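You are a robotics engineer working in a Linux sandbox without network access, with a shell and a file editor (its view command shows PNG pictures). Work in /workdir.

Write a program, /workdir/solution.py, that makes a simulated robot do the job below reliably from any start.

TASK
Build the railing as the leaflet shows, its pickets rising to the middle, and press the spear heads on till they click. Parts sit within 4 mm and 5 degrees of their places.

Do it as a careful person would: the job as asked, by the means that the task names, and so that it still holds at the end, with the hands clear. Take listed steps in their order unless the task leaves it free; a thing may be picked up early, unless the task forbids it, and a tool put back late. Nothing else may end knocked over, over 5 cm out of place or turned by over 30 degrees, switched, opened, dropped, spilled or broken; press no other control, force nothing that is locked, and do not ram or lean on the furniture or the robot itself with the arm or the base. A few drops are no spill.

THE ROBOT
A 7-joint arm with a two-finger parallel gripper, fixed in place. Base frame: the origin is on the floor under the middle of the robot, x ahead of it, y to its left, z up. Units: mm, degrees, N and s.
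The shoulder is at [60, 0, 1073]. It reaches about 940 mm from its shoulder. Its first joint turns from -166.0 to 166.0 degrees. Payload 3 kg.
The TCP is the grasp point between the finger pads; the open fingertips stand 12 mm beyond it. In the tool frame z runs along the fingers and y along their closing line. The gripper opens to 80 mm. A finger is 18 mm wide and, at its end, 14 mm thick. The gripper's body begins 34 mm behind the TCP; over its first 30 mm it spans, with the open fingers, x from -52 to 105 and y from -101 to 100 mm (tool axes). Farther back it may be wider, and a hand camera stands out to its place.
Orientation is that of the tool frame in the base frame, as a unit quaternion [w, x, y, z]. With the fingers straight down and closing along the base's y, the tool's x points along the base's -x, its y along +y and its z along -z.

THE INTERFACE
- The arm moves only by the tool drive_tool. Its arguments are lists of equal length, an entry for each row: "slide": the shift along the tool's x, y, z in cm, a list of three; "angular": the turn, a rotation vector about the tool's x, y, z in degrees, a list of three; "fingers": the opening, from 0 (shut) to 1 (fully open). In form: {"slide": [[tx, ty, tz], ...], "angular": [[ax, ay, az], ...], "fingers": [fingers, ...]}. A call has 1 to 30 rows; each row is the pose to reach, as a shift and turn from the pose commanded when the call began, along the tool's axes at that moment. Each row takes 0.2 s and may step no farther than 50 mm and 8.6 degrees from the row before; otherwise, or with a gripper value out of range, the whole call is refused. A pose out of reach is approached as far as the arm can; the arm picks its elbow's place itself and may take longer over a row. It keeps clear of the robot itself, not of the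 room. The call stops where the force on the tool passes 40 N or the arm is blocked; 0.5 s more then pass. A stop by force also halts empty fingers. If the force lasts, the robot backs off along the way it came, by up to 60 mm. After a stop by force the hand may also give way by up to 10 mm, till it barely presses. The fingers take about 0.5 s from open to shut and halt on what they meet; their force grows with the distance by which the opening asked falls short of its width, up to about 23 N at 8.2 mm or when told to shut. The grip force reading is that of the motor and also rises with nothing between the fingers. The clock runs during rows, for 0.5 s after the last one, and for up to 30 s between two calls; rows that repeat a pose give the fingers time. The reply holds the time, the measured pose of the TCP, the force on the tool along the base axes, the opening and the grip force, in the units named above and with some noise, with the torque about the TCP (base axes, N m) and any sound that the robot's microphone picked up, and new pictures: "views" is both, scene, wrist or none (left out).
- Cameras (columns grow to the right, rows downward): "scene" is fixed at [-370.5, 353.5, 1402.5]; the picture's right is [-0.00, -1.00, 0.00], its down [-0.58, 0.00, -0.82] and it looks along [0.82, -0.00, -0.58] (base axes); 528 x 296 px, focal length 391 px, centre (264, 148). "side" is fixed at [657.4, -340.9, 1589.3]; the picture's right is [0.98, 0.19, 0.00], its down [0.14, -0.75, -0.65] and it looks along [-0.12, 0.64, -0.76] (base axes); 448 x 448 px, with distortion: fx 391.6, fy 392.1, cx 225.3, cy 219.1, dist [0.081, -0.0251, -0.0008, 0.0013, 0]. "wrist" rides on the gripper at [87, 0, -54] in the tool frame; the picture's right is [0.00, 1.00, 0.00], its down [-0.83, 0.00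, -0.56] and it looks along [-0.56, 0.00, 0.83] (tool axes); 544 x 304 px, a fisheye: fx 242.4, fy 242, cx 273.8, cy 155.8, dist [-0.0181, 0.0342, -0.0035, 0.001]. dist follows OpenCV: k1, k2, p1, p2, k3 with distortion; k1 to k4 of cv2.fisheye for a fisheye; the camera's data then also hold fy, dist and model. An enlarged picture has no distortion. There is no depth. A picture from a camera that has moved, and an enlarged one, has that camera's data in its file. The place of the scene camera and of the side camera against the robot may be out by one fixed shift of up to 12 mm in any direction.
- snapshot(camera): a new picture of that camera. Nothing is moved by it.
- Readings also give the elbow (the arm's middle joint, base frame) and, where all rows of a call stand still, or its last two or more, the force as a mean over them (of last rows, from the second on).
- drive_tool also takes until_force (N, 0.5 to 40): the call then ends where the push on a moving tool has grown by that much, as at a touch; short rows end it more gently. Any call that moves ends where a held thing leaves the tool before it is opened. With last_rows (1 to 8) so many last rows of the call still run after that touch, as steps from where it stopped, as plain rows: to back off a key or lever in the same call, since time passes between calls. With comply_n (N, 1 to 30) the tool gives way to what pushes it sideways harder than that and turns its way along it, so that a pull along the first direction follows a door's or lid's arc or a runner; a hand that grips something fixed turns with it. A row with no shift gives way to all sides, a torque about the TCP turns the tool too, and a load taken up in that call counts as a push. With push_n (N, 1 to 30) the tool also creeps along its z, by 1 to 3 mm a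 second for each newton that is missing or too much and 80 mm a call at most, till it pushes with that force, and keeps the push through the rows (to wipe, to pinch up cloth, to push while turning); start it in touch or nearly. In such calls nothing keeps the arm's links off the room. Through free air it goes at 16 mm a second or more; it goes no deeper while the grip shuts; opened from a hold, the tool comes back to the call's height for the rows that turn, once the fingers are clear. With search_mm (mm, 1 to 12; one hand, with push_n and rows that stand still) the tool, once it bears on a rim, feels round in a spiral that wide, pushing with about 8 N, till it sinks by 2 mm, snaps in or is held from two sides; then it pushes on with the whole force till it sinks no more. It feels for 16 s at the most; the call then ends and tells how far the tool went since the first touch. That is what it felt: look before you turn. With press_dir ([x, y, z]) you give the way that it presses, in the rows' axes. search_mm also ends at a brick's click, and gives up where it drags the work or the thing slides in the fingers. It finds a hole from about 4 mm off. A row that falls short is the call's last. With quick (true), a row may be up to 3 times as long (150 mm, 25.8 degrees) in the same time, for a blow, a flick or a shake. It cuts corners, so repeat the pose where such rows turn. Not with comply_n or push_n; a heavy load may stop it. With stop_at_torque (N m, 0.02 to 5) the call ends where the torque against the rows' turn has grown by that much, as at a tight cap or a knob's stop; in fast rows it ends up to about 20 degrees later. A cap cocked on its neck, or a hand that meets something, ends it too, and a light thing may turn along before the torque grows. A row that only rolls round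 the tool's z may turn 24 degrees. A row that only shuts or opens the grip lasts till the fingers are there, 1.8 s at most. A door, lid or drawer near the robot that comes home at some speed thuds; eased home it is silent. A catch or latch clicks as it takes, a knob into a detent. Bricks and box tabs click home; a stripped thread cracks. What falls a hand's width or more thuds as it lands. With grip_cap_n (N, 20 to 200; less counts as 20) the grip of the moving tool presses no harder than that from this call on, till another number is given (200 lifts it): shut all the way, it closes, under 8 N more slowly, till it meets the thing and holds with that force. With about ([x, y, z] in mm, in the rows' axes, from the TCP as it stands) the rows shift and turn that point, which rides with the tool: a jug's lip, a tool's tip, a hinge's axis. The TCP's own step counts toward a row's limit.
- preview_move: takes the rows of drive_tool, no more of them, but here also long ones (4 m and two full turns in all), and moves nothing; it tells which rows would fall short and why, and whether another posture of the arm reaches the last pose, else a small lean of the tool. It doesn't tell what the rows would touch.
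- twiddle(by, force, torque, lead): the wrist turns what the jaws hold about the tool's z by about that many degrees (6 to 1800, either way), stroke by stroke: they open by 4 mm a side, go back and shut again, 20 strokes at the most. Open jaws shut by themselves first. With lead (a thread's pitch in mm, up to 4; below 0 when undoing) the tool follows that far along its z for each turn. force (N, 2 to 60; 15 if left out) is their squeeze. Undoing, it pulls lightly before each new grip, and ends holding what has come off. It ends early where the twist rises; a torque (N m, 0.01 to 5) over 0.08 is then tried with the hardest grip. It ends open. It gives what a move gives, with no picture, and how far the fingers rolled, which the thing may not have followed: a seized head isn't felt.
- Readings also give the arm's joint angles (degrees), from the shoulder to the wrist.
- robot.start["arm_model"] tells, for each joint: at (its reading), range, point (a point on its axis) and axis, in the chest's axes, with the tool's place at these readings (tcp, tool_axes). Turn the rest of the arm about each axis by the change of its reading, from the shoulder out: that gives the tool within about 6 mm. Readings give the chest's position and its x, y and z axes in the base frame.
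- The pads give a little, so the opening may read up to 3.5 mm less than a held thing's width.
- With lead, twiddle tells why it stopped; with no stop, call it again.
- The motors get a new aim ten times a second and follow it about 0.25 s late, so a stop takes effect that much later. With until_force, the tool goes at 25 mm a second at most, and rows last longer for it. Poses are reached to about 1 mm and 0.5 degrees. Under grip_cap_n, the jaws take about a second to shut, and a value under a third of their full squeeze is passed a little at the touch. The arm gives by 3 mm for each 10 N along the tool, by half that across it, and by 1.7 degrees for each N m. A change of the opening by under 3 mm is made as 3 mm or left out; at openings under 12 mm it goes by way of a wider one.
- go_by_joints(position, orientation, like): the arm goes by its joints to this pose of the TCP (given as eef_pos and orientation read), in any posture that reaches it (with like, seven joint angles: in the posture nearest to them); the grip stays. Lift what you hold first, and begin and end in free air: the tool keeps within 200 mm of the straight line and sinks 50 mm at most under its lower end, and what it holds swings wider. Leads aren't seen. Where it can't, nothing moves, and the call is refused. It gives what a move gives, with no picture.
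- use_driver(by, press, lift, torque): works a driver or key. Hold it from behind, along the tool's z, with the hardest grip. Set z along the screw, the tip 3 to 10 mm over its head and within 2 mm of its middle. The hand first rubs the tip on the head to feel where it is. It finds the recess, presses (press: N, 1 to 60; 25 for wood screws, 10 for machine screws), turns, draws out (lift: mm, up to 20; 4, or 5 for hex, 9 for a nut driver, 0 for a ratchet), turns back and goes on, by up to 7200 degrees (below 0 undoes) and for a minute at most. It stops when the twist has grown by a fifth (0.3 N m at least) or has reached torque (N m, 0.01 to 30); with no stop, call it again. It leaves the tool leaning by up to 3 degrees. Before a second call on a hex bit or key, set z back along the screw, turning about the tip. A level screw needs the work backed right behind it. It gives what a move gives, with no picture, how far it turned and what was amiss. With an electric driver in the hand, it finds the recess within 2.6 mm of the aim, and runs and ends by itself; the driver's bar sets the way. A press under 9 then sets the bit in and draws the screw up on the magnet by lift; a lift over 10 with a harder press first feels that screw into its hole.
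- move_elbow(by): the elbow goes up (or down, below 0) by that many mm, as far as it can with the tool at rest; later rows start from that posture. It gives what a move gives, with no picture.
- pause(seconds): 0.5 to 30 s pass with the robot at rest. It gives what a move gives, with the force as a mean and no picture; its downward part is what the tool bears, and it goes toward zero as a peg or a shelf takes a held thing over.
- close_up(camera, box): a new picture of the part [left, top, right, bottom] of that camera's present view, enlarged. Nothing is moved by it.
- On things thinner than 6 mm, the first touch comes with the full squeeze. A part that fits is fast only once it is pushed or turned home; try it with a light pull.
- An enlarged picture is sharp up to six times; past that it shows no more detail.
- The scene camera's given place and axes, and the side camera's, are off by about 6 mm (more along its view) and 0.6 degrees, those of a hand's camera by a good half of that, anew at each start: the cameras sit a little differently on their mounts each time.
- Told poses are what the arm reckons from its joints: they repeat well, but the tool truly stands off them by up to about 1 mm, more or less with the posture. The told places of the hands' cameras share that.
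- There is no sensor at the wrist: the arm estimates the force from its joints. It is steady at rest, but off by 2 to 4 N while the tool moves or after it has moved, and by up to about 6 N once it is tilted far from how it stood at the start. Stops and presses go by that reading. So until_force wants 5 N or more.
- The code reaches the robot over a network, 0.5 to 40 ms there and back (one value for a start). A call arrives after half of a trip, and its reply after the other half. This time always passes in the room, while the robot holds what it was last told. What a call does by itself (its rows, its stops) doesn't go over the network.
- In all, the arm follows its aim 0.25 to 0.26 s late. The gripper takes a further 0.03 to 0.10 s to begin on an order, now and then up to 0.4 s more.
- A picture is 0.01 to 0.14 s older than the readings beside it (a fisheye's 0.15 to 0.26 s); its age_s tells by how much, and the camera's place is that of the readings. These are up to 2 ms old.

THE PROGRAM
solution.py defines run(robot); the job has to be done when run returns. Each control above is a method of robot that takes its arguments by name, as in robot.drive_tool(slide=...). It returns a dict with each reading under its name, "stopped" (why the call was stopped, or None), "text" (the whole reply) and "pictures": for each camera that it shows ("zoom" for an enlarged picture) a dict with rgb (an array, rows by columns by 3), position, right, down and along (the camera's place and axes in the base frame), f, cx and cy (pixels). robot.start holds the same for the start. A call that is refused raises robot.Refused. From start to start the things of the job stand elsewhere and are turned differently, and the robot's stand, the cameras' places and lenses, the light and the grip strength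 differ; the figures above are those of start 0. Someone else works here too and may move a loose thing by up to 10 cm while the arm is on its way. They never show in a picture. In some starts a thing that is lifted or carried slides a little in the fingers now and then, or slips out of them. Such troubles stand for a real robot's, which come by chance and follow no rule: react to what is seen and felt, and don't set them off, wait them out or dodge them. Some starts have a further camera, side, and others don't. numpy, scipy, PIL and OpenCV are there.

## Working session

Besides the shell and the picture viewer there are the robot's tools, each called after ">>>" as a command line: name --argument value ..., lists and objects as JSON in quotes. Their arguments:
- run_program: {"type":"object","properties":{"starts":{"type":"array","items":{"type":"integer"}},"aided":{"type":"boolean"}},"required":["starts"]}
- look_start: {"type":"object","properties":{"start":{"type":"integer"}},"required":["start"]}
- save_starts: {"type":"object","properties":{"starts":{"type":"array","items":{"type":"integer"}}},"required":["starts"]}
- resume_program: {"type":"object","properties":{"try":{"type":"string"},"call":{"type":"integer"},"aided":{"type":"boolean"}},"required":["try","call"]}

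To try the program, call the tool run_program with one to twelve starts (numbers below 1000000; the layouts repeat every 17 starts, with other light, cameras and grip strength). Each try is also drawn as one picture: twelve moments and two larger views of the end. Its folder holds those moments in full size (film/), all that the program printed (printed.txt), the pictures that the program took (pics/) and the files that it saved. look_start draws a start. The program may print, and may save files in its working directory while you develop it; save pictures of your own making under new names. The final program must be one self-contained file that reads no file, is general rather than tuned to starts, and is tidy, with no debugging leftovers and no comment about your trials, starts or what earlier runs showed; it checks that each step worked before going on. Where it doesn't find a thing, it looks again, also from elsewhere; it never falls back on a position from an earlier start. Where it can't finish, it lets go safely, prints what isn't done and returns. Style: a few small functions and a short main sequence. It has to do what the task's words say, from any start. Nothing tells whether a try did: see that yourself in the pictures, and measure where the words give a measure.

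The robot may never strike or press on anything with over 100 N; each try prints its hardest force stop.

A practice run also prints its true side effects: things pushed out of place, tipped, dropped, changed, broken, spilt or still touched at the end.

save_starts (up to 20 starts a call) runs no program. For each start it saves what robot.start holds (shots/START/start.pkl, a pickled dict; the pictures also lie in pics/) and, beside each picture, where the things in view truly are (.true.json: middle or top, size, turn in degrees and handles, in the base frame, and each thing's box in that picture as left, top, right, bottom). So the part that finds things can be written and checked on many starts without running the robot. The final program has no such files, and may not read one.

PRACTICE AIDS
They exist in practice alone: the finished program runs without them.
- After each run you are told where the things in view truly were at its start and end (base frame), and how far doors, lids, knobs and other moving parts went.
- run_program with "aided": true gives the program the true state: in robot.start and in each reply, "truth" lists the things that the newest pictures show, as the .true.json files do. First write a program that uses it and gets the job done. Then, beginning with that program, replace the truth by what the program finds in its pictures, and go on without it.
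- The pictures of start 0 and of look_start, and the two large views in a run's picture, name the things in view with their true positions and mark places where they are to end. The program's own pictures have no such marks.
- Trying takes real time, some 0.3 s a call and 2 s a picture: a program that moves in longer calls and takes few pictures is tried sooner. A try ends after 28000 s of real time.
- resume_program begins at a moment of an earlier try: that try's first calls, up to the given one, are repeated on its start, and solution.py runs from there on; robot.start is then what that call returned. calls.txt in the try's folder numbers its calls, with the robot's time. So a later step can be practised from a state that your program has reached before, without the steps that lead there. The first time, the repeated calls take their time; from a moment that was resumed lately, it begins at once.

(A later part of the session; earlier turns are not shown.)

```bash
cd /workdir; cat src/30_vision* src/35_table*
```

```text
# ---------------------------------------------------------------- fitting shapes to pictures

# log(R/G), log(B/G) and log(G) against the table top's own, and how widely each scatters
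COLOURS = {"table": ((0.0, 0.0, -0.1), (0.045, 0.045, 0.4)), "red": ((0.66, -0.29, -0.55), (0.11, 0.07, 0.45)),
           "brass": ((0.22, -0.58, 0.15), (0.045, 0.11, 0.5)), "wood": ((0.32, -0.41, 0.0), (0.045, 0.06, 0.35)),
           "iron": ((0.15, -0.14, -0.65), (0.06, 0.07, 0.4)), "paper": ((0.15, -0.2, 0.75), (0.07, 0.09, 0.25))}


def tints(rgb):
    r, g, b = np.log(cv2.GaussianBlur(rgb.astype(np.float32), (0, 0), 1.0) + 4).transpose(2, 0, 1)
    return np.dstack([r - g, b - g, g])


class View:
    """An undistorted picture from the wrist camera, with the tool's pose and opening at the time."""

    def __init__(self, picture, opening, lens=LENS, table_tint=None):
        axes = Rotation.from_matrix(np.array([picture[k] for k in ("right", "down", "along")]).T)
        self.tool = pose(axes.as_matrix(), picture["position"]) @ inverse(LENS)
        self.eye, self.opening, self.table_tint = self.tool @ lens, opening, table_tint
        self.f, self.centre = picture["f"], np.array([picture["cx"], picture["cy"]]) - 0.5
        self.rgb, self.hand = picture["rgb"], [(fingers(round(opening)), self.tool), (PALM, self.tool)]
        self.size = np.array(self.rgb.shape[1::-1])
        self.lab = cv2.cvtColor(self.rgb.astype(np.float32) / 255, cv2.COLOR_RGB2Lab) * np.float32([1, 1.5, 1.5])

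    @cached_property
    def colours(self):
        """For each colour, how likely each pixel is to be of it."""
        tint = tints(self.rgb) - self.table_tint
        odds = {name: np.exp(-0.5 * np.sum(((tint - mean) / spread) ** 2, 2)) for name, (mean, spread) in COLOURS.items()}
        total = sum(odds.values()) + 0.003
        return {name: np.float32(odd / total) for name, odd in odds.items()}

    @cached_property
    def detail(self):
        """The fine pattern of light and dark, outside the hand."""
        light = self.lab[..., 0]
        return np.tanh((cv2.GaussianBlur(light, (0, 0), 1.5) - cv2.GaussianBlur(light, (0, 0), 5)) / 1.5) * self.outside([])

    def project(self, points):
        """Pixels of points given in the camera's axes."""
        return points[..., :2] / np.maximum(points[..., 2:], 1) * self.f + self.centre

    def pixels(self, T, points):
        return self.project(carry(inverse(self.eye) @ T, points))

    def holds(self, pixels, margin=4):
        return np.all((pixels > margin) & (pixels < self.size - margin), -1)

    def sample(self, image, pixels):
        column, row = np.moveaxis(np.clip(pixels.round(), 0, self.size - 1).astype(int), -1, 0)
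        return image[row, column]

    def open_to(self, T, points, others):
        """Which of the points are in the picture and behind nothing."""
        shown = self.holds(self.pixels(T, points))
        shown[shown] = unhidden(self.eye[:3, 3], carry(T, points[shown]), [*others, *self.hand])
        return shown

    def edges_of(self, shape, T, others=()):
        """The points on the shape's edges that this view shows, and the edges' directions there."""
        ray = carry(inverse(T), self.eye[:3, 3]) - shape.points
        ray /= length(ray)[:, None]
        one, other = np.sum(ray * shape.one, 1), np.sum(ray * shape.other, 1)
        shown = np.where(shape.sharp, np.maximum(one, other) > 0.02, one * other < 0)
        shown &= (abs(np.sum(ray * shape.ways, 1)) < 0.97) & self.holds(self.pixels(T, shape.points))
        shown &= shown.cumsum() % (1 + shown.sum() // 400) == 0
        shown[shown] = self.open_to(T, shape.points[shown], [(shape, T), *others])
        return shape.points[shown], shape.ways[shown]

    def lines(self, C, points, ways):
        """Pixels and unit normals of edge points; C takes the points to the camera's axes."""
        pixels = self.project(carry(C, points))
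        along = self.project(carry(C, points + 0.1 * ways)) - pixels
        return pixels, along[:, ::-1] * (1, -1) / length(along)[:, None]

    def nearest_edge(self, pixels, normals, reach):
        """How far along each normal the likeliest edge lies, and how clear it is (0 to 1)."""
        step = max(0.5, reach / 6)
        across = np.arange(-16, 17) * step
        along = np.array([-2, 0, 2])[:, None, None] * (normals[:, ::-1] * (1, -1))[:, None, None]
        grid = np.float32(pixels[:, None, None] + across[:, None] * normals[:, None, None] + along)
        grid = grid.reshape(len(pixels), -1, 2)
        colours = cv2.remap(self.lab, grid, None, cv2.INTER_LINEAR, borderMode=cv2.BORDER_REPLICATE)
        colours = sum(np.split(colours, 3, axis=1)) / 3
        colours = cv2.GaussianBlur(colours, (7, 1), max(0.8, 0.9 / step))
        strength = length(np.gradient(colours, axis=1)) / min(step, 1)
        clear = strength / (strength + 1.0)
        peak = (strength >= np.roll(strength, 1, 1)) & (strength > np.roll(strength, -1, 1))
        best = (peak * clear ** 2 * np.exp(-0.5 * (across / reach) ** 2))[:, 1:-1].argmax(1) + 1
        a, b, c = (strength[np.arange(len(best)), best + k] for k in (-1, 0, 1))
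        offset = across[best] + step * np.clip(0.5 * (a - c) / np.minimum(a - 2 * b + c, -1e-6), -1, 1)
        return offset, b ** 2 / (b ** 2 + 0.8 ** 2)

    @cached_property
    def grain(self):
        """Per pixel, the cosine and sine of twice the direction across the edge there."""
        gy, gx = np.gradient(cv2.GaussianBlur(self.lab, (0, 0), 1.2), axis=(0, 1))
        xx, yy, xy = (gx * gx).sum(2), (gy * gy).sum(2), (gx * gy).sum(2)
        return cv2.GaussianBlur(np.dstack([xx - yy, 2 * xy]) / (xx + yy + 0.7)[..., None], (0, 0), 2.0)

    def match(self, T, points, ways, shifts):
        """For each shift of T, how many of the points lie on an edge that runs their way."""
        C = inverse(self.eye) @ T
        nx, ny = self.lines(C, points, ways)[1].T
        pixels = self.project(carry(C, points) + (shifts @ self.eye[:3, :3])[:, None])
        return np.sum(self.sample(self.grain, pixels) * np.c_[nx * nx - ny * ny, 2 * nx * ny], (1, 2))

    def outside(self, things):
        """A mask of the pixels that show none of the things, nor the hand."""
        mask = np.ones(self.rgb.shape[:2], np.float32)
        for shape, T in [*things, *self.hand]:
            for solid in shape.solids:
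                corners = carry(inverse(self.eye) @ T, solid)
                if corners[:, 2].min() > 10:
                    cv2.fillConvexPoly(mask, cv2.convexHull(self.project(corners).round().astype(np.int32)), 0)
        return cv2.erode(mask, np.ones((5, 5)))

    def weighted(self, colour, mask):
        return np.dstack([self.colours[colour] * mask, mask])

    def flattened(self, image, origin, cell, size):
        """The image as it lies on a level square of cells, the first of them at origin."""
        C = inverse(self.eye) @ shift(*origin)
        lens = np.array([[self.f, 0, self.centre[0]], [0, self.f, self.centre[1]], [0, 0, 1]])
        warp = lens @ (C[:3, [0, 1, 3]] * (cell, cell, 1))
        return cv2.warpPerspective(image, warp, (size, size), flags=cv2.INTER_LINEAR | cv2.WARP_INVERSE_MAP)


def unhidden(eye, points, things):
    """Which of the points can be seen from the eye past the things (shape, pose)."""
    shown = np.ones(len(points), bool)
    for shape, T in things:
        origin, ends = carry(inverse(T), eye), carry(inverse(T), points)
        near = shown & np.all((np.minimum(ends, origin) < shape.high) & (np.maximum(ends, origin) > shape.low), 1)
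        if near.any():
            shown[near] = ~shape.hides(origin, ends[near])
    return shown


def settle(pairs, cameras, spread, reaches):
    """Finds the numbers x that lay edge points on the pictures' edges.

    pairs holds (view, points, ways); cameras(x) gives, for each pair, the pose of its points in the
    camera; spread is how far each number is likely to be from 0. Returns x and the share of the
    points that then lie on an edge.
    """
    x, spread = np.zeros(len(spread)), np.asarray(spread, float)
    for reach in reaches:
        here = cameras(x)
        moved = [cameras(x + 0.01 * e) for e in np.eye(len(x))]
        slopes, misses, clears, reach_px = [], [], [], []
        for i, (view, points, ways) in enumerate(pairs):
            pixels, normals = view.lines(here[i], points, ways)
            reach_px.append(np.full(len(points), max(1.0, reach * view.f / carry(here[i], points)[:, 2].mean())))
            miss, clear = view.nearest_edge(pixels, normals, reach_px[-1][0])
            slopes.append(np.array([np.sum((view.project(carry(m[i], points)) - pixels) * normals, 1) / 0.01
                                    for m in moved]).T)
            misses.append(miss)
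            clears.append(clear)
        slope, miss, clear, reach_px = map(np.concatenate, (slopes, misses, clears, reach_px))
        change = np.zeros(len(x))
        for _ in range(5):
            rest = (miss - slope @ change) / reach_px
            weight = clear / (1 + 2 * rest ** 2) ** 2 / (2 * reach_px) ** 2
            change = np.linalg.solve(slope.T @ (slope * weight[:, None]) + np.diag(spread ** -2),
                                     slope.T @ (weight * miss) - x / spread ** 2)
        x += change
    return x, np.mean(clear * (abs(rest) < 1))


def shown_edges(views, shape, T, others):
    pairs = [(view, *view.edges_of(shape, T, others)) for view in views]
    return [pair for pair in pairs if len(pair[1]) > 8]


def fit(views, kind, T, frame, spread, others, reach=1.5):
    """The pose near T whose edges fit the views, and how well they and its colour do (0 to 1).

    spread is how far T may be off, as a nudge in the axes of frame.
    """
    support, own = 0.0, inverse(frame) @ T
    for reaches in (np.geomspace(reach, 1, 2 + int(reach)), (0.7, 0.5, 0.4, 0.4)):
        pairs = shown_edges(views, kind.shape, frame @ own, others)
        if not pairs:
            return T, 0.0
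        eyes = [inverse(view.eye) @ frame for view, _, _ in pairs]
        x, support = settle(pairs, lambda x: eyes @ (nudge(x) @ own), spread, reaches)
        own = nudge(x) @ own
    T, core = frame @ own, kind.shape.core[:200]
    colour = np.concatenate([view.sample(view.colours[kind.colour], view.pixels(T, core[view.open_to(T, core, others)]))
                             for view in views])
    return T, support * min(1.0, (colour.sum() + 1) / (len(colour) + 3) / 0.5)


def search(views, kind, T, frame, span, others):
    """Like fit, for a thing that may be off by as much as span; a pose far from T has to fit clearly better."""
    radius = length(carry(inverse(frame) @ T, kind.shape.corners)).max()
    strides = max(2.0, kind.shape.step) * np.repeat([1, np.degrees(1.5 / radius)], 3)
    steps = [np.arange(-n, n + 1) * stride for n, stride in zip(span // strides, strides)]
    shifts = np.array(list(itertools.product(*steps[:3]))) @ frame[:3, :3].T
    found = []
    for turn in itertools.product(*steps[3:]):
        U = frame @ nudge((0, 0, 0, *turn)) @ inverse(frame) @ T
        pairs = shown_edges(views, kind.shape, U, others)
        score = sum((view.match(U, points, ways, shifts) for view, points, ways in pairs), np.zeros(len(shifts)))
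        found.append((score.max() / (20 + sum(len(pair[1]) for pair in pairs)), shift(*shifts[score.argmax()]) @ U))
    starts = [T] + [U for _, U in sorted(found, key=lambda entry: -entry[0])[:2]]
    kept, *moved = (fit(views, kind, U, frame, np.minimum(span, 3), others) for U in starts)
    best = max(moved, key=lambda entry: entry[1])
    T, support = best if best[1] > kept[1] + 0.07 else kept
    if kind is COLLAR:
        return fit(views, kind, turned_by_hole(views, T, others), frame, np.minimum(span, 3), others)
    return T, support


def turned_by_hole(views, T, others):
    """A collar's pose, turned about its axis till its square hole lies where the views show it."""
    shape = COLLAR.shape
    hole = length(shape.points[:, :2]) < 9.5

    def score(U):
        shown = [(view, view.open_to(U, shape.points[hole], [(shape, U), *others])) for view in views]
        return sum(view.match(U, shape.points[hole][mask], shape.ways[hole][mask], np.zeros((1, 3)))[0] for view, mask in shown)

    return max((T @ spin("z", yaw) for yaw in sorted(np.arange(-45, 45, 1.5), key=abs)), key=score)


def level(T, kind):
    """The level frame at the middle of a thing, headed as its x axis is."""
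    return shift(*carry(T, kind.shape.middle)) @ spin("z", heading(T[:3, 0]))


def colour_map(views, pictures, origin, cell, size):
    """The views' common word on a level square; pictures hold (value x weight, weight) for each."""
    total = sum(view.flattened(picture, origin, cell, size) for view, picture in zip(views, pictures))
    return total[..., 0] / (total[..., 1] + 0.3)


def spot(views, masks, kind, rest, centre, radius):
    """Scores and poses in which a thing resting so, within radius of centre, would fill a patch of its colour."""
    shape, cell = kind.shape, 2 * max(kind.shape.step, 2)
    rest = shift(*-carry(rest, shape.middle)[:2]) @ rest
    core, halo = (carry(rest, points[points[:, 1] < 50] if kind is LEAFLET else points) for points in (shape.core, shape.halo))
    core, halo = (points[abs(points[:, 2] - 26) < 25][:100] for points in (core, halo))
    probes, weights = np.vstack([core, halo]), [1 / len(core)] * len(core) + [-0.8 / len(halo)] * len(halo)
    size, pad = int(2 * radius / cell), int(length(probes[:, :2]).max() / cell) + 2
    corner = centre - (radius, radius, 0)
    pictures = [view.weighted(kind.colour, mask) for view, mask in zip(views, masks)]
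    layers = {k: colour_map(views, pictures, corner + np.array([-pad, -pad, k]) * cell, cell, size + 2 * pad)
              for k in set(np.round(probes[:, 2] / cell))}
    best, yaws = np.zeros((size, size), np.float32), np.zeros((size, size))
    for yaw in np.arange(0, 360 if kind in POINTED else 180, np.degrees(1.5 / pad)):
        score = np.zeros_like(best)
        for (i, j, k), weight in zip(np.round(carry(spin("z", yaw), probes) / cell).astype(int), weights):
            score = cv2.scaleAdd(layers[k][pad + j:pad + j + size, pad + i:pad + i + size], weight, score)
        yaws[score > best] = yaw
        best = np.maximum(best, score)
    peaks = np.argwhere((best > 0.2) & (best == cv2.dilate(best, np.ones((7, 7)))))
    return [(best[j, i], shift(*(corner + (i * cell, j * cell, 0))) @ spin("z", yaws[j, i]) @ rest) for j, i in peaks]
# ---------------------------------------------------------------- the table and what is on it

SEEN = 0.4        # a fit better than this is taken for the thing
STOCK = {LEAFLET: 1, STAND: 1, SHORT: 2, MEDIUM: 2, LONG: 1, CHANNEL: 1, FLAT: 1, RING: 4, CRADLES: 1, TRESTLE: 1,
         COLLAR: 3, SPEAR: 5}


class Thing:
    """Something on the table; unpacks as its shape and its pose."""

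    def __init__(self, kind, T):
        self.kind, self.T, self.place = kind, T, None

    def __iter__(self):
        return iter((self.kind.shape, self.T))

    @property
    def middle(self):
        return carry(self.T, self.kind.shape.middle)

    @property
    def corners(self):
        return carry(self.T, self.kind.shape.corners)


class Table:
    """The table top as the views show it round a point near its middle: height, tint and outline."""

    def __init__(self, views, near):
        heights = near[2] + np.arange(-150, 151, 5)
        self.centre = max((np.array([*near[:2], z]) for z in heights), key=lambda at: self.accord(views[:5], at))
        patch = np.concatenate([view.flattened(np.dstack([tints(view.rgb), view.outside([])]), self.centre - (200, 200, 0), 5, 80)
                                for view in views]).reshape(-1, 4)
        self.tint = np.median(patch[patch[:, 3] == 1, :3], 0)
        for view in views:
            view.table_tint = self.tint
        origin, cell, size = self.centre - (1000, 1000, 0), 5, 400
        top = colour_map(views, [view.weighted("table", view.outside([])) for view in views], origin, cell, size) > 0.5
        _, patches, stats, _ = cv2.connectedComponentsWithStats(cv2.morphologyEx(np.uint8(top), cv2.MORPH_OPEN, np.ones((3, 3))))
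        middle, sides, angle = cv2.minAreaRect(cv2.findNonZero(np.uint8(patches == 1 + stats[1:, 4].argmax())))
        self.T, self.half = shift(*origin) @ shift(*np.array(middle) * cell) @ spin("z", angle), np.array(sides) * cell / 2

    @staticmethod
    def accord(views, centre):
        """How well the views agree on what lies in the level plane through centre."""
        layers = np.array([view.flattened(view.detail, centre - (400, 400, 0), 4, 200) for view in views])
        return np.sum(layers.sum(0) ** 2) / (np.sum(layers ** 2) + 1e-6)

    @lru_cache(12)
    def mask(self, view):
        """The pixels of a view that have the table top behind them."""
        rays = np.dstack([(np.dstack(np.meshgrid(*map(np.arange, view.size))) - view.centre) / view.f, np.ones(view.size[::-1])])
        rays = rays @ view.eye[:3, :3].T
        reach = (self.centre[2] - view.eye[2, 3]) / np.minimum(rays[..., 2:], -1e-3)
        return np.float32(self.inset(view.eye[:3, 3] + reach * rays) > 0)

    def inset(self, points):
        """How far within the table's outline the points lie."""
        return np.min(self.half - abs(carry(inverse(self.T), points)[..., :2]), -1)


def lens_by_pads(views):
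    """The camera's pose in the tool's axes, shifted so that it sees the finger pads where they are."""
    pairs = [(view, *pad_edges(view.opening)) for view in views]
    shifts = np.array(list(itertools.product(np.arange(-14, 15.0), repeat=3)))
    score = sum(view.match(view.tool, points, ways, shifts @ view.tool[:3, :3].T) for view, points, ways in pairs)
    seen = inverse(LENS) @ shift(*shifts[score.argmax()])
    x, _ = settle(pairs, lambda x: [seen @ shift(*x)] * len(pairs), (2, 2, 2), (1, 0.7, 0.5, 0.3, 0.3))
    return inverse(seen @ shift(*x))


def lens_by_rail(views, lens, T):
    """The camera's pose, turned so that the views agree on the bottom rail near T; that rail; how well they do."""
    pairs = shown_edges(views, BASE.shape, T, [])
    tools = np.array([inverse(view.tool) @ T for view, _, _ in pairs])
    x, support = settle(pairs, lambda x: inverse(lens) @ nudge(x[:6]) @ tools @ nudge((*x[6:9], 0, 0, x[9])),
                        (0.03, 0.03, 0.03, 0.5, 0.5, 0.5, 20, 20, 20, 5), (10, 8, 6, 4, 3, 2, 1.5, 1, 1, 0.7, 0.7, 0.5))
    return inverse(nudge(x[:6])) @ lens, T @ nudge((*x[6:9], 0, 0, x[9])), support


def clash(kind, T, things):
    """Whether a thing at T would stand where one of the things is."""
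    core = carry(T, kind.shape.core[:200])
    return any(np.mean(shape.gap(carry(inverse(U), core)) < 0) > 0.15 for shape, U in things)


def guesses(views, table, kind, rests, things):
    """Rough poses, best first, of things of a kind that rest on the table."""
    masked = [thing for thing in things if kind.colour in (thing.kind.colour, "wood") or thing.kind is LEAFLET
              or (kind.colour, thing.kind.colour) == ("brass", "wood")]
    masks = [view.outside(masked) * table.mask(view) for view in views]
    spots = [entry for rest in rests for entry in spot(views, masks, kind, rest, table.centre, 650)]
    return [T for _, T in sorted(spots, key=lambda entry: -entry[0]) if table.inset(level(T, kind)[:3, 3]) > 0]


def measure(views, kind, T, things, play, lengthwise=0.0):
    """The pose of a thing that rests within play of T, or further along its length, and how well it fits."""
    seeing = [view for view in views if view.holds(view.pixels(T, kind.shape.middle), -50)]
    turn = min(15.0, np.degrees(2 * play / length(kind.shape.high - kind.shape.middle)))
    return search(seeing, kind, T, level(T, kind), np.array([max(play, lengthwise), play, 0.3, 0.1, 0.1, turn]), things)


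def both_ways(kind, T):
    """A pose on the table and, for a thing with two unlike ends, the same turned end for end."""
    frame = level(T, kind)
    return [T, frame @ spin("z", 180) @ inverse(frame) @ T][:1 + (kind in POINTED)]


def least_support(kind):
    return 0.25 if kind.colour in ("wood", "paper") else SEEN


def find(views, table, kind, rests, things, count):
    """Up to count things of a kind that rest on the table, apart from the things."""
    fits, tried, solid = [], 0, [thing for thing in things if thing.kind.colour != "wood"]
    for T in guesses(views, table, kind, rests, things):
        sure = [(kind.shape, U) for U, support in fits if support > 0.6]
        if tried < 2 * count + 2 and len(sure) < count and not clash(kind, T, solid + sure):
            tried += 1
            for U in both_ways(kind, T):
                if kind is not LEAFLET or U[:2, 1] @ (U - views[0].eye)[:2, 3] > 0:        # the leaflet faces the robot
                    fits.append(measure(views, kind, U, things, max(6.0, 4 * kind.shape.step), min(50, kind.shape.high[0] / 1.5)))
    found = []
    for T, support in sorted(fits, key=lambda entry: -entry[1]):
        if support > least_support(kind) and len(found) < count and not clash(kind, T, solid + found):
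            found.append(Thing(kind, T))
    log('find', kind.name, len(found), np.array([support for _, support in fits]))  #DEV
    return found


def pickets_in(stand, views, things):
    """The missing pickets that are in their stand, with the lengths that go best with the tips shown."""
    missing = [kind for kind in PICKETS for _ in range(STOCK[kind] - sum(thing.kind is kind for thing in things))]
    slots = [stand.T @ shift(x, 0, 5) for x in SLOTS]
    fits = [fit(views, SHORT, T, T, (2, 2, 0.3, 0.5, 0.5, 1), things, 3) for T in slots
            if not clash(SHORT, T, [thing for thing in things if thing is not stand])]
    poses = [T for T, support in sorted(fits, key=lambda entry: -entry[1]) if support > SEEN][:len(missing)]
    marks = [np.cumsum([tip_shown(views, kind, T, things) - 0.5 for kind in PICKETS]) for T in poses]
    log('slots', np.array([support for _, support in fits]), np.array(marks))  #DEV
    kinds = max(itertools.permutations(missing, len(poses)),
                key=lambda kinds: sum(mark[PICKETS.index(kind)] for mark, kind in zip(marks, kinds)))
    return [Thing(kind, T) for kind, T in zip(kinds, poses)]


def tip_shown(views, kind, T, things):
    """The share of the edges of a picket's last 19 mm that the views show."""
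    shown, count = 0.0, 3
    for view, points, ways in shown_edges(views, kind.shape, T, things):
        tip = points[:, 2] > kind.shape.high[2] - 19
        if tip.any():
            miss, clear = view.nearest_edge(*view.lines(inverse(view.eye) @ T, points[tip], ways[tip]), 1.5)
            shown, count = shown + clear @ (abs(miss) < 1.5), count + tip.sum()
    return shown / count


def take_stock(views, table, things, fallen):
    """Adds to the things those that are missing and that the views show; if fallen, also in other rests."""
    for kind, count in STOCK.items():
        if kind is PICKETS[0]:
            things += [found for stand in things if stand.kind is STAND for found in pickets_in(stand, views, things)]
        missing = count - sum(thing.kind is kind for thing in things)
        rests = kind.rests[kind in PICKETS:None if fallen else 1]
        if missing > 0 and rests:
            things += find(views, table, kind, rests, things, missing)


def first_sight(views, pad_views, near):
    """The camera's true pose in the hand, the table and the bottom rail, or None without that rail."""
    lens = lens_by_pads(pad_views)
    for view in views:
        view.eye = view.tool @ lens
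    table = Table(views, near)
    for T in guesses(views, table, BASE, BASE.rests, [])[:5]:
        T = search(views, BASE, T, level(T, BASE), np.array([14, 6, 14, 0.1, 0.1, 1.5]), [])[0]
        true_lens, T, support = lens_by_rail(views, lens, T)
        log('rail', [support])  #DEV
        if support > 0.6:
            for view in views:
                view.eye = view.tool @ true_lens
            table.centre[2] = T[2, 3]
            return true_lens, table, Thing(BASE, T)
    return None
```

```bash
cd /workdir; cat src/60_work*
```

```text
# ---------------------------------------------------------------- the arm among the things

class Trouble(Exception):
    """A step did not work out."""


class Work:
    """The arm at its table, what is known of the things there, and the one that it holds."""

    def __init__(self, robot):
        self.arm, self.table, self.base, self.things = Arm(robot), None, None, []
        self.held, self.hold, self.width = None, None, 0.0        # hold is the tool's pose in the held thing's axes
        self.origin = None        # the lane by which it was taken
        self.poles = [picture["position"] for name, picture in robot.start["pictures"].items() if name != "wrist"]
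        ARMS.append(self)  #DEV

    def others(self, thing=None):
        return [other for other in self.things if other not in (thing, self.held)]

    def loose(self, kind):
        return [thing for thing in self.things if thing.kind is kind and not thing.place]

    def built(self):
        return [thing for thing in self.things if thing.place]

    def room(self, things=None):
        return Room(self.arm.chain, self.table, self.others() if things is None else things, self.poles)

    def lose(self, thing, how):
        self.things.remove(thing)
        self.held = None if thing is self.held else self.held
        raise Trouble(f"a {thing.kind.name} {how}")

    def check_grip(self):
        if self.held and self.arm.gap < self.width / 2:
            self.lose(self.held, "slipped out of the fingers")

    def go(self, q):
        """Takes the arm to a posture: straight up till it is clear, then by a free way."""
        arm, room, opening = self.arm, self.room(), round(self.arm.gap)
        held = (self.held.kind.shape, inverse(self.hold)) if self.held else None
        up = room.lift(arm.T, opening, 13, held)
        if up > 0:
            arm.move(shift(z=up + 1) @ arm.T, step=12, until_force=15)
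        way = room.route(arm.q, q, opening, held)
        if way is None:
            raise Trouble("there is no free way for the arm")
        for posture in way:
            arrived = arm.swing(posture)
            self.check_grip()
            if not arrived:
                raise Trouble("the arm was stopped on its way")

    def views_of(self, things, from_here=True):
        """Yields views of some things: from where the arm stands, then from other sides."""
        corners = np.vstack([thing.corners for thing in things])
        if from_here:
            yield self.arm.look(surround(corners, 14))
        points = np.vstack([carry(T, shape.core[:100]) for shape, T in things])
        for q in viewpoints(self.room(), points, [other for other in self.others() if other not in things]):
            self.go(q)
            yield self.arm.look(surround(corners, 25))

    def base_in(self, views):
        """The pose of the bottom rail as the views show it, or None."""
        base = self.base
        T, support = fit(views, BASE, base.T, base.T, (1.5, 1.5, 0.5, 0.03, 0.03, 0.4), [thing for thing in self.things if thing is not base])
        log('  base', support, apart(base.T, T))  #DEV
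        return T if support > SEEN else None

    def move_base(self, T):
        """Notes a new pose of the bottom rail, and so of all that is built on it."""
        self.base.T, self.table.centre[2] = T, T[2, 3]
        for thing in self.built():
            thing.T = thing.place.T


def surround(points, margin):
    """The points, and more that lie so far from them."""
    return np.vstack([points + margin * way for way in (*np.eye(3), *-np.eye(3))])


# ---------------------------------------------------------------- looking over the table

def get_bearings(work):
    """Looks the table over from above, sets the camera right by the finger pads and the bottom rail, and takes stock."""
    arm = work.arm
    arm.move(shift(z=arm.chain.shoulder[2] + 150 - arm.T[2, 3]) @ arm.T, opening=80)
    for turn in (0, 9, -9):
        views, pad_views = [arm.look() for q in lookouts(arm, turn) if arm.swing(q)], []
        for opening in (30, 80):
            arm.fingers(opening)
            pad_views.append(arm.look(carry(arm.T, box(-25, 25, -opening / 2 - 25, opening / 2 + 25, -15, 20))))
        found = first_sight(views, pad_views, work_point(arm))
        if found:
            arm.lens, work.table, work.base = found
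            arm.table_tint, work.things = work.table.tint, [work.base]
            take_stock(views, work.table, work.things, fallen=False)
            note_things(work)  #DEV
            return
    raise Trouble("the bottom rail was not found")


def survey(work, turn):
    """Looks the table over again: forgets what is no longer where it was, and finds what is missing."""
    views, base = [], work.base
    work.go(work.arm.q)
    work.arm.fingers(80)
    for q in lookouts(work.arm, turn):
        work.go(q)
        views.append(work.arm.look())
    for thing in work.others(base):
        if not thing.place and measure(views, thing.kind, thing.T, work.others(thing), 2)[1] < least_support(thing.kind):
            work.things.remove(thing)
    if work.base_in(views) is None:
        for found in find(views, work.table, BASE, BASE.rests, [thing for thing in work.others(base) if not thing.place], 1):
            work.move_base(min(found.T @ BASE.turns, key=lambda T: length(apart(base.T, T)[3:])))
    take_stock(views, work.table, work.things, fallen=True)
    note_things(work)  #DEV


def locate(work, thing):
    """Measures a resting thing closely; tells whether it lay as it was thought to."""
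    kind, was = thing.kind, thing.T
    for count, view in enumerate(work.views_of([thing])):
        poses = both_ways(kind, thing.T) if thing.T[2, 2] < 0.5 else [thing.T]
        T, support = max((measure([view], kind, T, work.others(thing), 8) for T in poses), key=lambda entry: entry[1])
        log('  locate', kind.name, support, apart(was, T), truly(kind, T))  #DEV
        if support > SEEN:
            thing.T = min(T @ kind.turns, key=lambda T: length(apart(was, T)[3:]))
            return count == 0 and alike(was, thing.T)
    work.lose(thing, "is not where it was")


def alike(A, B):
    off = apart(A, B)
    return length(off[:3]) < 4 and length(off[3:]) < 4


def sits(work, thing, view, base):
    """Whether the view shows a part in its place on the bottom rail, which it shows at base."""
    goal, middle = base @ thing.place.own, thing.kind.shape.middle
    T, support = fit([view], thing.kind, goal, level(goal, thing.kind), (2, 2, 2, 2, 2, 2), work.others(thing), 2.5)
    log('  sits', thing.kind.name, support, apart(goal, T), truly(thing.kind, T))  #DEV
    return support > SEEN and length(carry(T, middle) - carry(goal, middle)) < 3.5


def amiss(work, things, from_here):
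    """Those of some parts of the railing that no view shows in their places."""
    for view in work.views_of(things, from_here):
        base = work.base_in([view])
        things = [thing for thing in things if not sits(work, thing, view, work.base.T if base is None else base)]
        if not things:
            break
    return things


# ---------------------------------------------------------------- taking and leaving things

def take(work, thing, lane):
    """Comes down the lane on a thing, grips it and lifts it."""
    arm, grip = work.arm, lane.grip
    tool = thing.T @ lane.hold
    tool = shift(z=work.room(work.others(thing)).lift(tool, grip.opening)) @ tool
    above = shift(z=arm.T[2, 3] - tool[2, 3]) @ tool
    arm.move(above, opening=grip.opening, rests=2)
    if not arm.move(tool, until_force=8, step=10) and length(apart(arm.T, tool)[:3]) > 2.5:
        arm.move(above, step=15)
        raise Trouble(f"something was in the way to a {thing.kind.name}")
    arm.fingers(0)
    if not max(grip.width - 4.5, grip.width / 2) < arm.gap < grip.width + 2.5:
        arm.fingers(grip.opening)
        arm.move(above, step=15)
        raise Trouble(f"the fingers missed a {thing.kind.name}")
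    work.held, work.hold, work.width = thing, inverse(thing.T) @ arm.T, grip.width
    work.origin = lane._replace(place=Place(thing.kind, thing.T), hold=work.hold)
    arm.move(shift(z=lane.place.rise + 10) @ arm.T, step=8)
    arm.move(above, step=15)
    work.check_grip()


def aim(work, place):
    """Looks at the held thing over its place: measures how it is held, and where the bottom rail is."""
    arm, thing = work.arm, work.held
    thing.T = arm.T @ inverse(work.hold)
    mouth = carry(place.T, thing.kind.shape.corners) + (0, 0, place.rise)
    view = arm.look(surround(np.vstack([thing.corners, mouth, mouth - (0, 0, 30)]), 25))
    work.check_grip()
    span = np.array([8, 0.3, 8, 0.2, 0.1 if thing.kind is RING else 6, 0.2])
    T, support = search([view], thing.kind, arm.T @ inverse(work.hold), arm.T, span, work.others())
    log('  held', thing.kind.name, support, apart(work.hold, inverse(T) @ arm.T), truly(thing.kind, T))  #DEV
    if support < SEEN:
        raise Trouble(f"a {thing.kind.name} has shifted in the fingers")
    thing.T, work.hold = T, inverse(T) @ arm.T
    base = work.base_in([view]) if place.base else None
    if base is not None:
        work.move_base(work.base.T @ nudge(apart(work.base.T, base) / 2))


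def lower(work, place, aside):
    """Lowers the held thing into its place as far as there is room for the hand; tells whether it went."""
    arm, tool = work.arm, place.T @ work.hold
    low = work.room().lift(tool, round(work.width) + 11)
    log('  lower', place.kind.name, 'low', low, 'rise', place.rise)  #DEV
    entered = max(low, place.rise - 8)
    arm.move(shift(*aside, place.rise + 6) @ tool, rests=1)
    free = arm.move(shift(*aside, entered) @ tool, step=2, until_force=8)
    if place.kind is SPEAR and place.base:
        arm.sounds = ""
        if free:
            arm.move(shift(z=-8) @ tool, step=2, until_force=22)
        return "snap" in arm.sounds
    if free and entered > low:
        arm.move(shift(z=low) @ tool, step=10, until_force=8)
    return not place.base or arm.T[2, 3] - tool[2, 3] < max(low + 3, place.slack)


def let_go(work, lane):
    """Opens the fingers and draws the hand up the lane."""
    arm, thing = work.arm, work.held
    arm.fingers(round(work.width) + 11)
    work.held, thing.T, thing.place = None, lane.place.T, lane.place if lane.place.base else None
    arm.move(shift(z=max(lane.top, arm.T[2, 3] - (thing.T @ work.hold)[2, 3])) @ thing.T @ work.hold, step=20)
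    arm.fingers(80)


def leave(work, lane):
    """Brings the held thing by the lane to its place, and lets go of it there."""
    arm, place = work.arm, lane.place
    for _ in range(3):
        work.go(lane.q)
        aim(work, place)
        if alike(work.hold, lane.hold):
            break
        lane = next(iter(lanes(work.room(), place, [Grip(work.hold, work.width)]).values()), None)
        if lane is None:
            raise Trouble(f"a {place.kind.name} is held so that it cannot be put in its place")
        work.hold = lane.hold
    for aside in [(0, 0)] * 2 + [carry(spin("z", 60 * k), (2.5, 0, 0))[:2] for k in (0, 3, 1, 4, 2, 5)]:
        arm.move(shift(z=place.rise + 12) @ place.T @ work.hold, step=15)
        aim(work, place)
        went = lower(work, place, aside)
        work.check_grip()
        if went:
            return let_go(work, lane)
    raise Trouble(f"a {place.kind.name} does not go into its place")


def put_back(work):
    """Lays the held thing down where it was taken from, however it now sits in the fingers."""
    arm, lane = work.arm, work.origin
    log('PUT BACK')  #DEV
    work.go(lane.q)
    work.hold, tool = lane.hold, lane.place.T @ lane.hold
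    arm.move(shift(z=lane.top) @ tool)
    arm.move(tool, step=6, until_force=8)
    let_go(work, lane)


def transfer(work, thing, onward):
    """Takes a thing with one of the grips that have a lane onward, and leaves it where that lane ends."""
    for _ in range(3):
        picks = ways_to(work, thing, onward)
        if not picks:
            raise Trouble(f"a {thing.kind.name} cannot be gripped where it is")
        lane = min(picks.values(), key=lambda lane: lane.cost + onward[lane.grip].cost)
        log('transfer', thing.kind.name, 'grip', GRIPS[thing.kind].index(lane.grip), lane.cost, onward[lane.grip].cost, 'tops', lane.top, onward[lane.grip].top, 'goal' if onward[lane.grip].place.base else 'halt', onward[lane.grip].place.own[:3, 3])  #DEV
        work.go(lane.q)
        if locate(work, thing):
            break
    take(work, thing, lane)
    work.hold = onward[lane.grip].hold @ inverse(lane.hold) @ work.hold
    leave(work, onward[lane.grip])


def ways_to(work, thing, grips, others=None):
    """The lanes by which a resting thing can be taken with these grips."""
    place = Place(thing.kind, thing.T, 30 if thing.kind in PICKETS else 10)
    return lanes(work.room(work.others(thing) if others is None else others), place, grips)


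# ---------------------------------------------------------------- building

def choose(work, places):
    """A loose part and the lanes that lead it to one of the places, the far ones first, if need be by way of the table."""
    for place in sorted(places, key=lambda place: -length((place.T[:3, 3] - work.arm.chain.shoulder)[:2])):
        grips, parts = GRIPS[place.kind], work.loose(place.kind)
        onward = lanes(work.room(), place, grips) if parts else {}
        for detour in (False, True) if onward else ():
            onward = by_way_of_halts(work.room(), place.kind, grips, onward) if detour else onward
            costs = {thing: lane.cost + onward[grip].cost for thing in parts for grip, lane in
                     sorted(ways_to(work, thing, onward).items(), key=lambda entry: -entry[1].cost - onward[entry[0]].cost)}
            if costs:
                return min(costs, key=costs.get), onward
    raise Trouble(f"no {places[0].kind.name} is in sight and within reach")


def shut_in(work, steps):
    """The loose parts that could not be gripped once the railing has grown as far as their step."""
    found, built = [], []
    for places in steps:
        built += [Thing(place.kind, place.T) for place in places]
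        for thing in work.loose(places[0].kind) if places[0].kind not in PICKETS else ():
            others = [other for other in work.others(thing) if other.kind not in PICKETS]
            found += [] if ways_to(work, thing, GRIPS[thing.kind], others + built) else [thing]
    return found


def bring_forward(work, thing, steps):
    """Moves a part, if it can be gripped now, to where the finished railing leaves it in reach; tells whether it did."""
    grips = list(ways_to(work, thing, GRIPS[thing.kind]))
    room = work.room(work.others(thing) + [Thing(place.kind, place.T) for places in steps for place in places])
    found = [lane for halt in (halts(room, thing.kind) if grips else ()) for lane in lanes(room, halt, grips).values()]
    if found:
        transfer(work, thing, {lane.grip: lane for lane in sorted(found, key=lambda lane: -lane.cost)})
    return bool(found)


def open_places(work, places):
    return [place for place in places if not any(thing.place is place for thing in work.things)]


def advance(work, places):
    """Brings one more part towards its place, and checks it there; after the last of a step, checks them all."""
    thing, onward = choose(work, open_places(work, places))
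    transfer(work, thing, onward)
    wrong = amiss(work, [thing], True) if thing.place else []
    if not wrong and not open_places(work, places):
        wrong = amiss(work, [thing for thing in work.things if thing.place in places], False)
    if wrong:
        work.lose(wrong[0], "does not sit in its place")


def build(work, steps):
    """Carries out the steps in their order; after a trouble it frees its hand, looks the table over and goes on."""
    early, troubles, unsure = shut_in(work, steps), 0, False
    for _ in range(70):
        places = next((places for places in steps if open_places(work, places)), None)
        if places is None:
            return
        try:
            if work.held:
                put_back(work)
            if unsure:
                survey(work, 9 * (troubles % 3 - 1))
                unsure = False
            early = [thing for thing in early if thing in work.loose(thing.kind) and not bring_forward(work, thing, steps)]
            advance(work, places)
        except Trouble as trouble:
            troubles, unsure = troubles + 1, True
            log('TROUBLE', trouble)  #DEV
            if troubles > 5: raise  #DEV
            if troubles > 12:
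                raise
    raise Trouble("the work is not getting on")


def stand_clear(work):
    """Puts back what is still held, and takes the hand well away."""
    try:
        if work.held:
            put_back(work)
        work.go(lookouts(work.arm)[2])
    except (Trouble, work.arm.robot.Refused) as trouble:
        print(f"The hand could not be taken away: {trouble}.")


def run(robot):
    robot = Spy(robot)  #DEV
    work, steps = Work(robot), []
    try:
        get_bearings(work)
        steps = design(work.base)
        build(work, steps)
        for thing in amiss(work, work.built(), False):
            print(f"Not confirmed: a {thing.kind.name} was not seen in its place at the end.")
    except (Trouble, robot.Refused) as trouble:
        left = [place.kind.name for places in steps for place in open_places(work, places)]
        print(f"Stopped because {trouble}. Not done: {', '.join(left) or 'the railing'}.")
    if work.table:
        stand_clear(work)
    log('end', work.arm.reply['clock'], time.process_time())  #DEV
```

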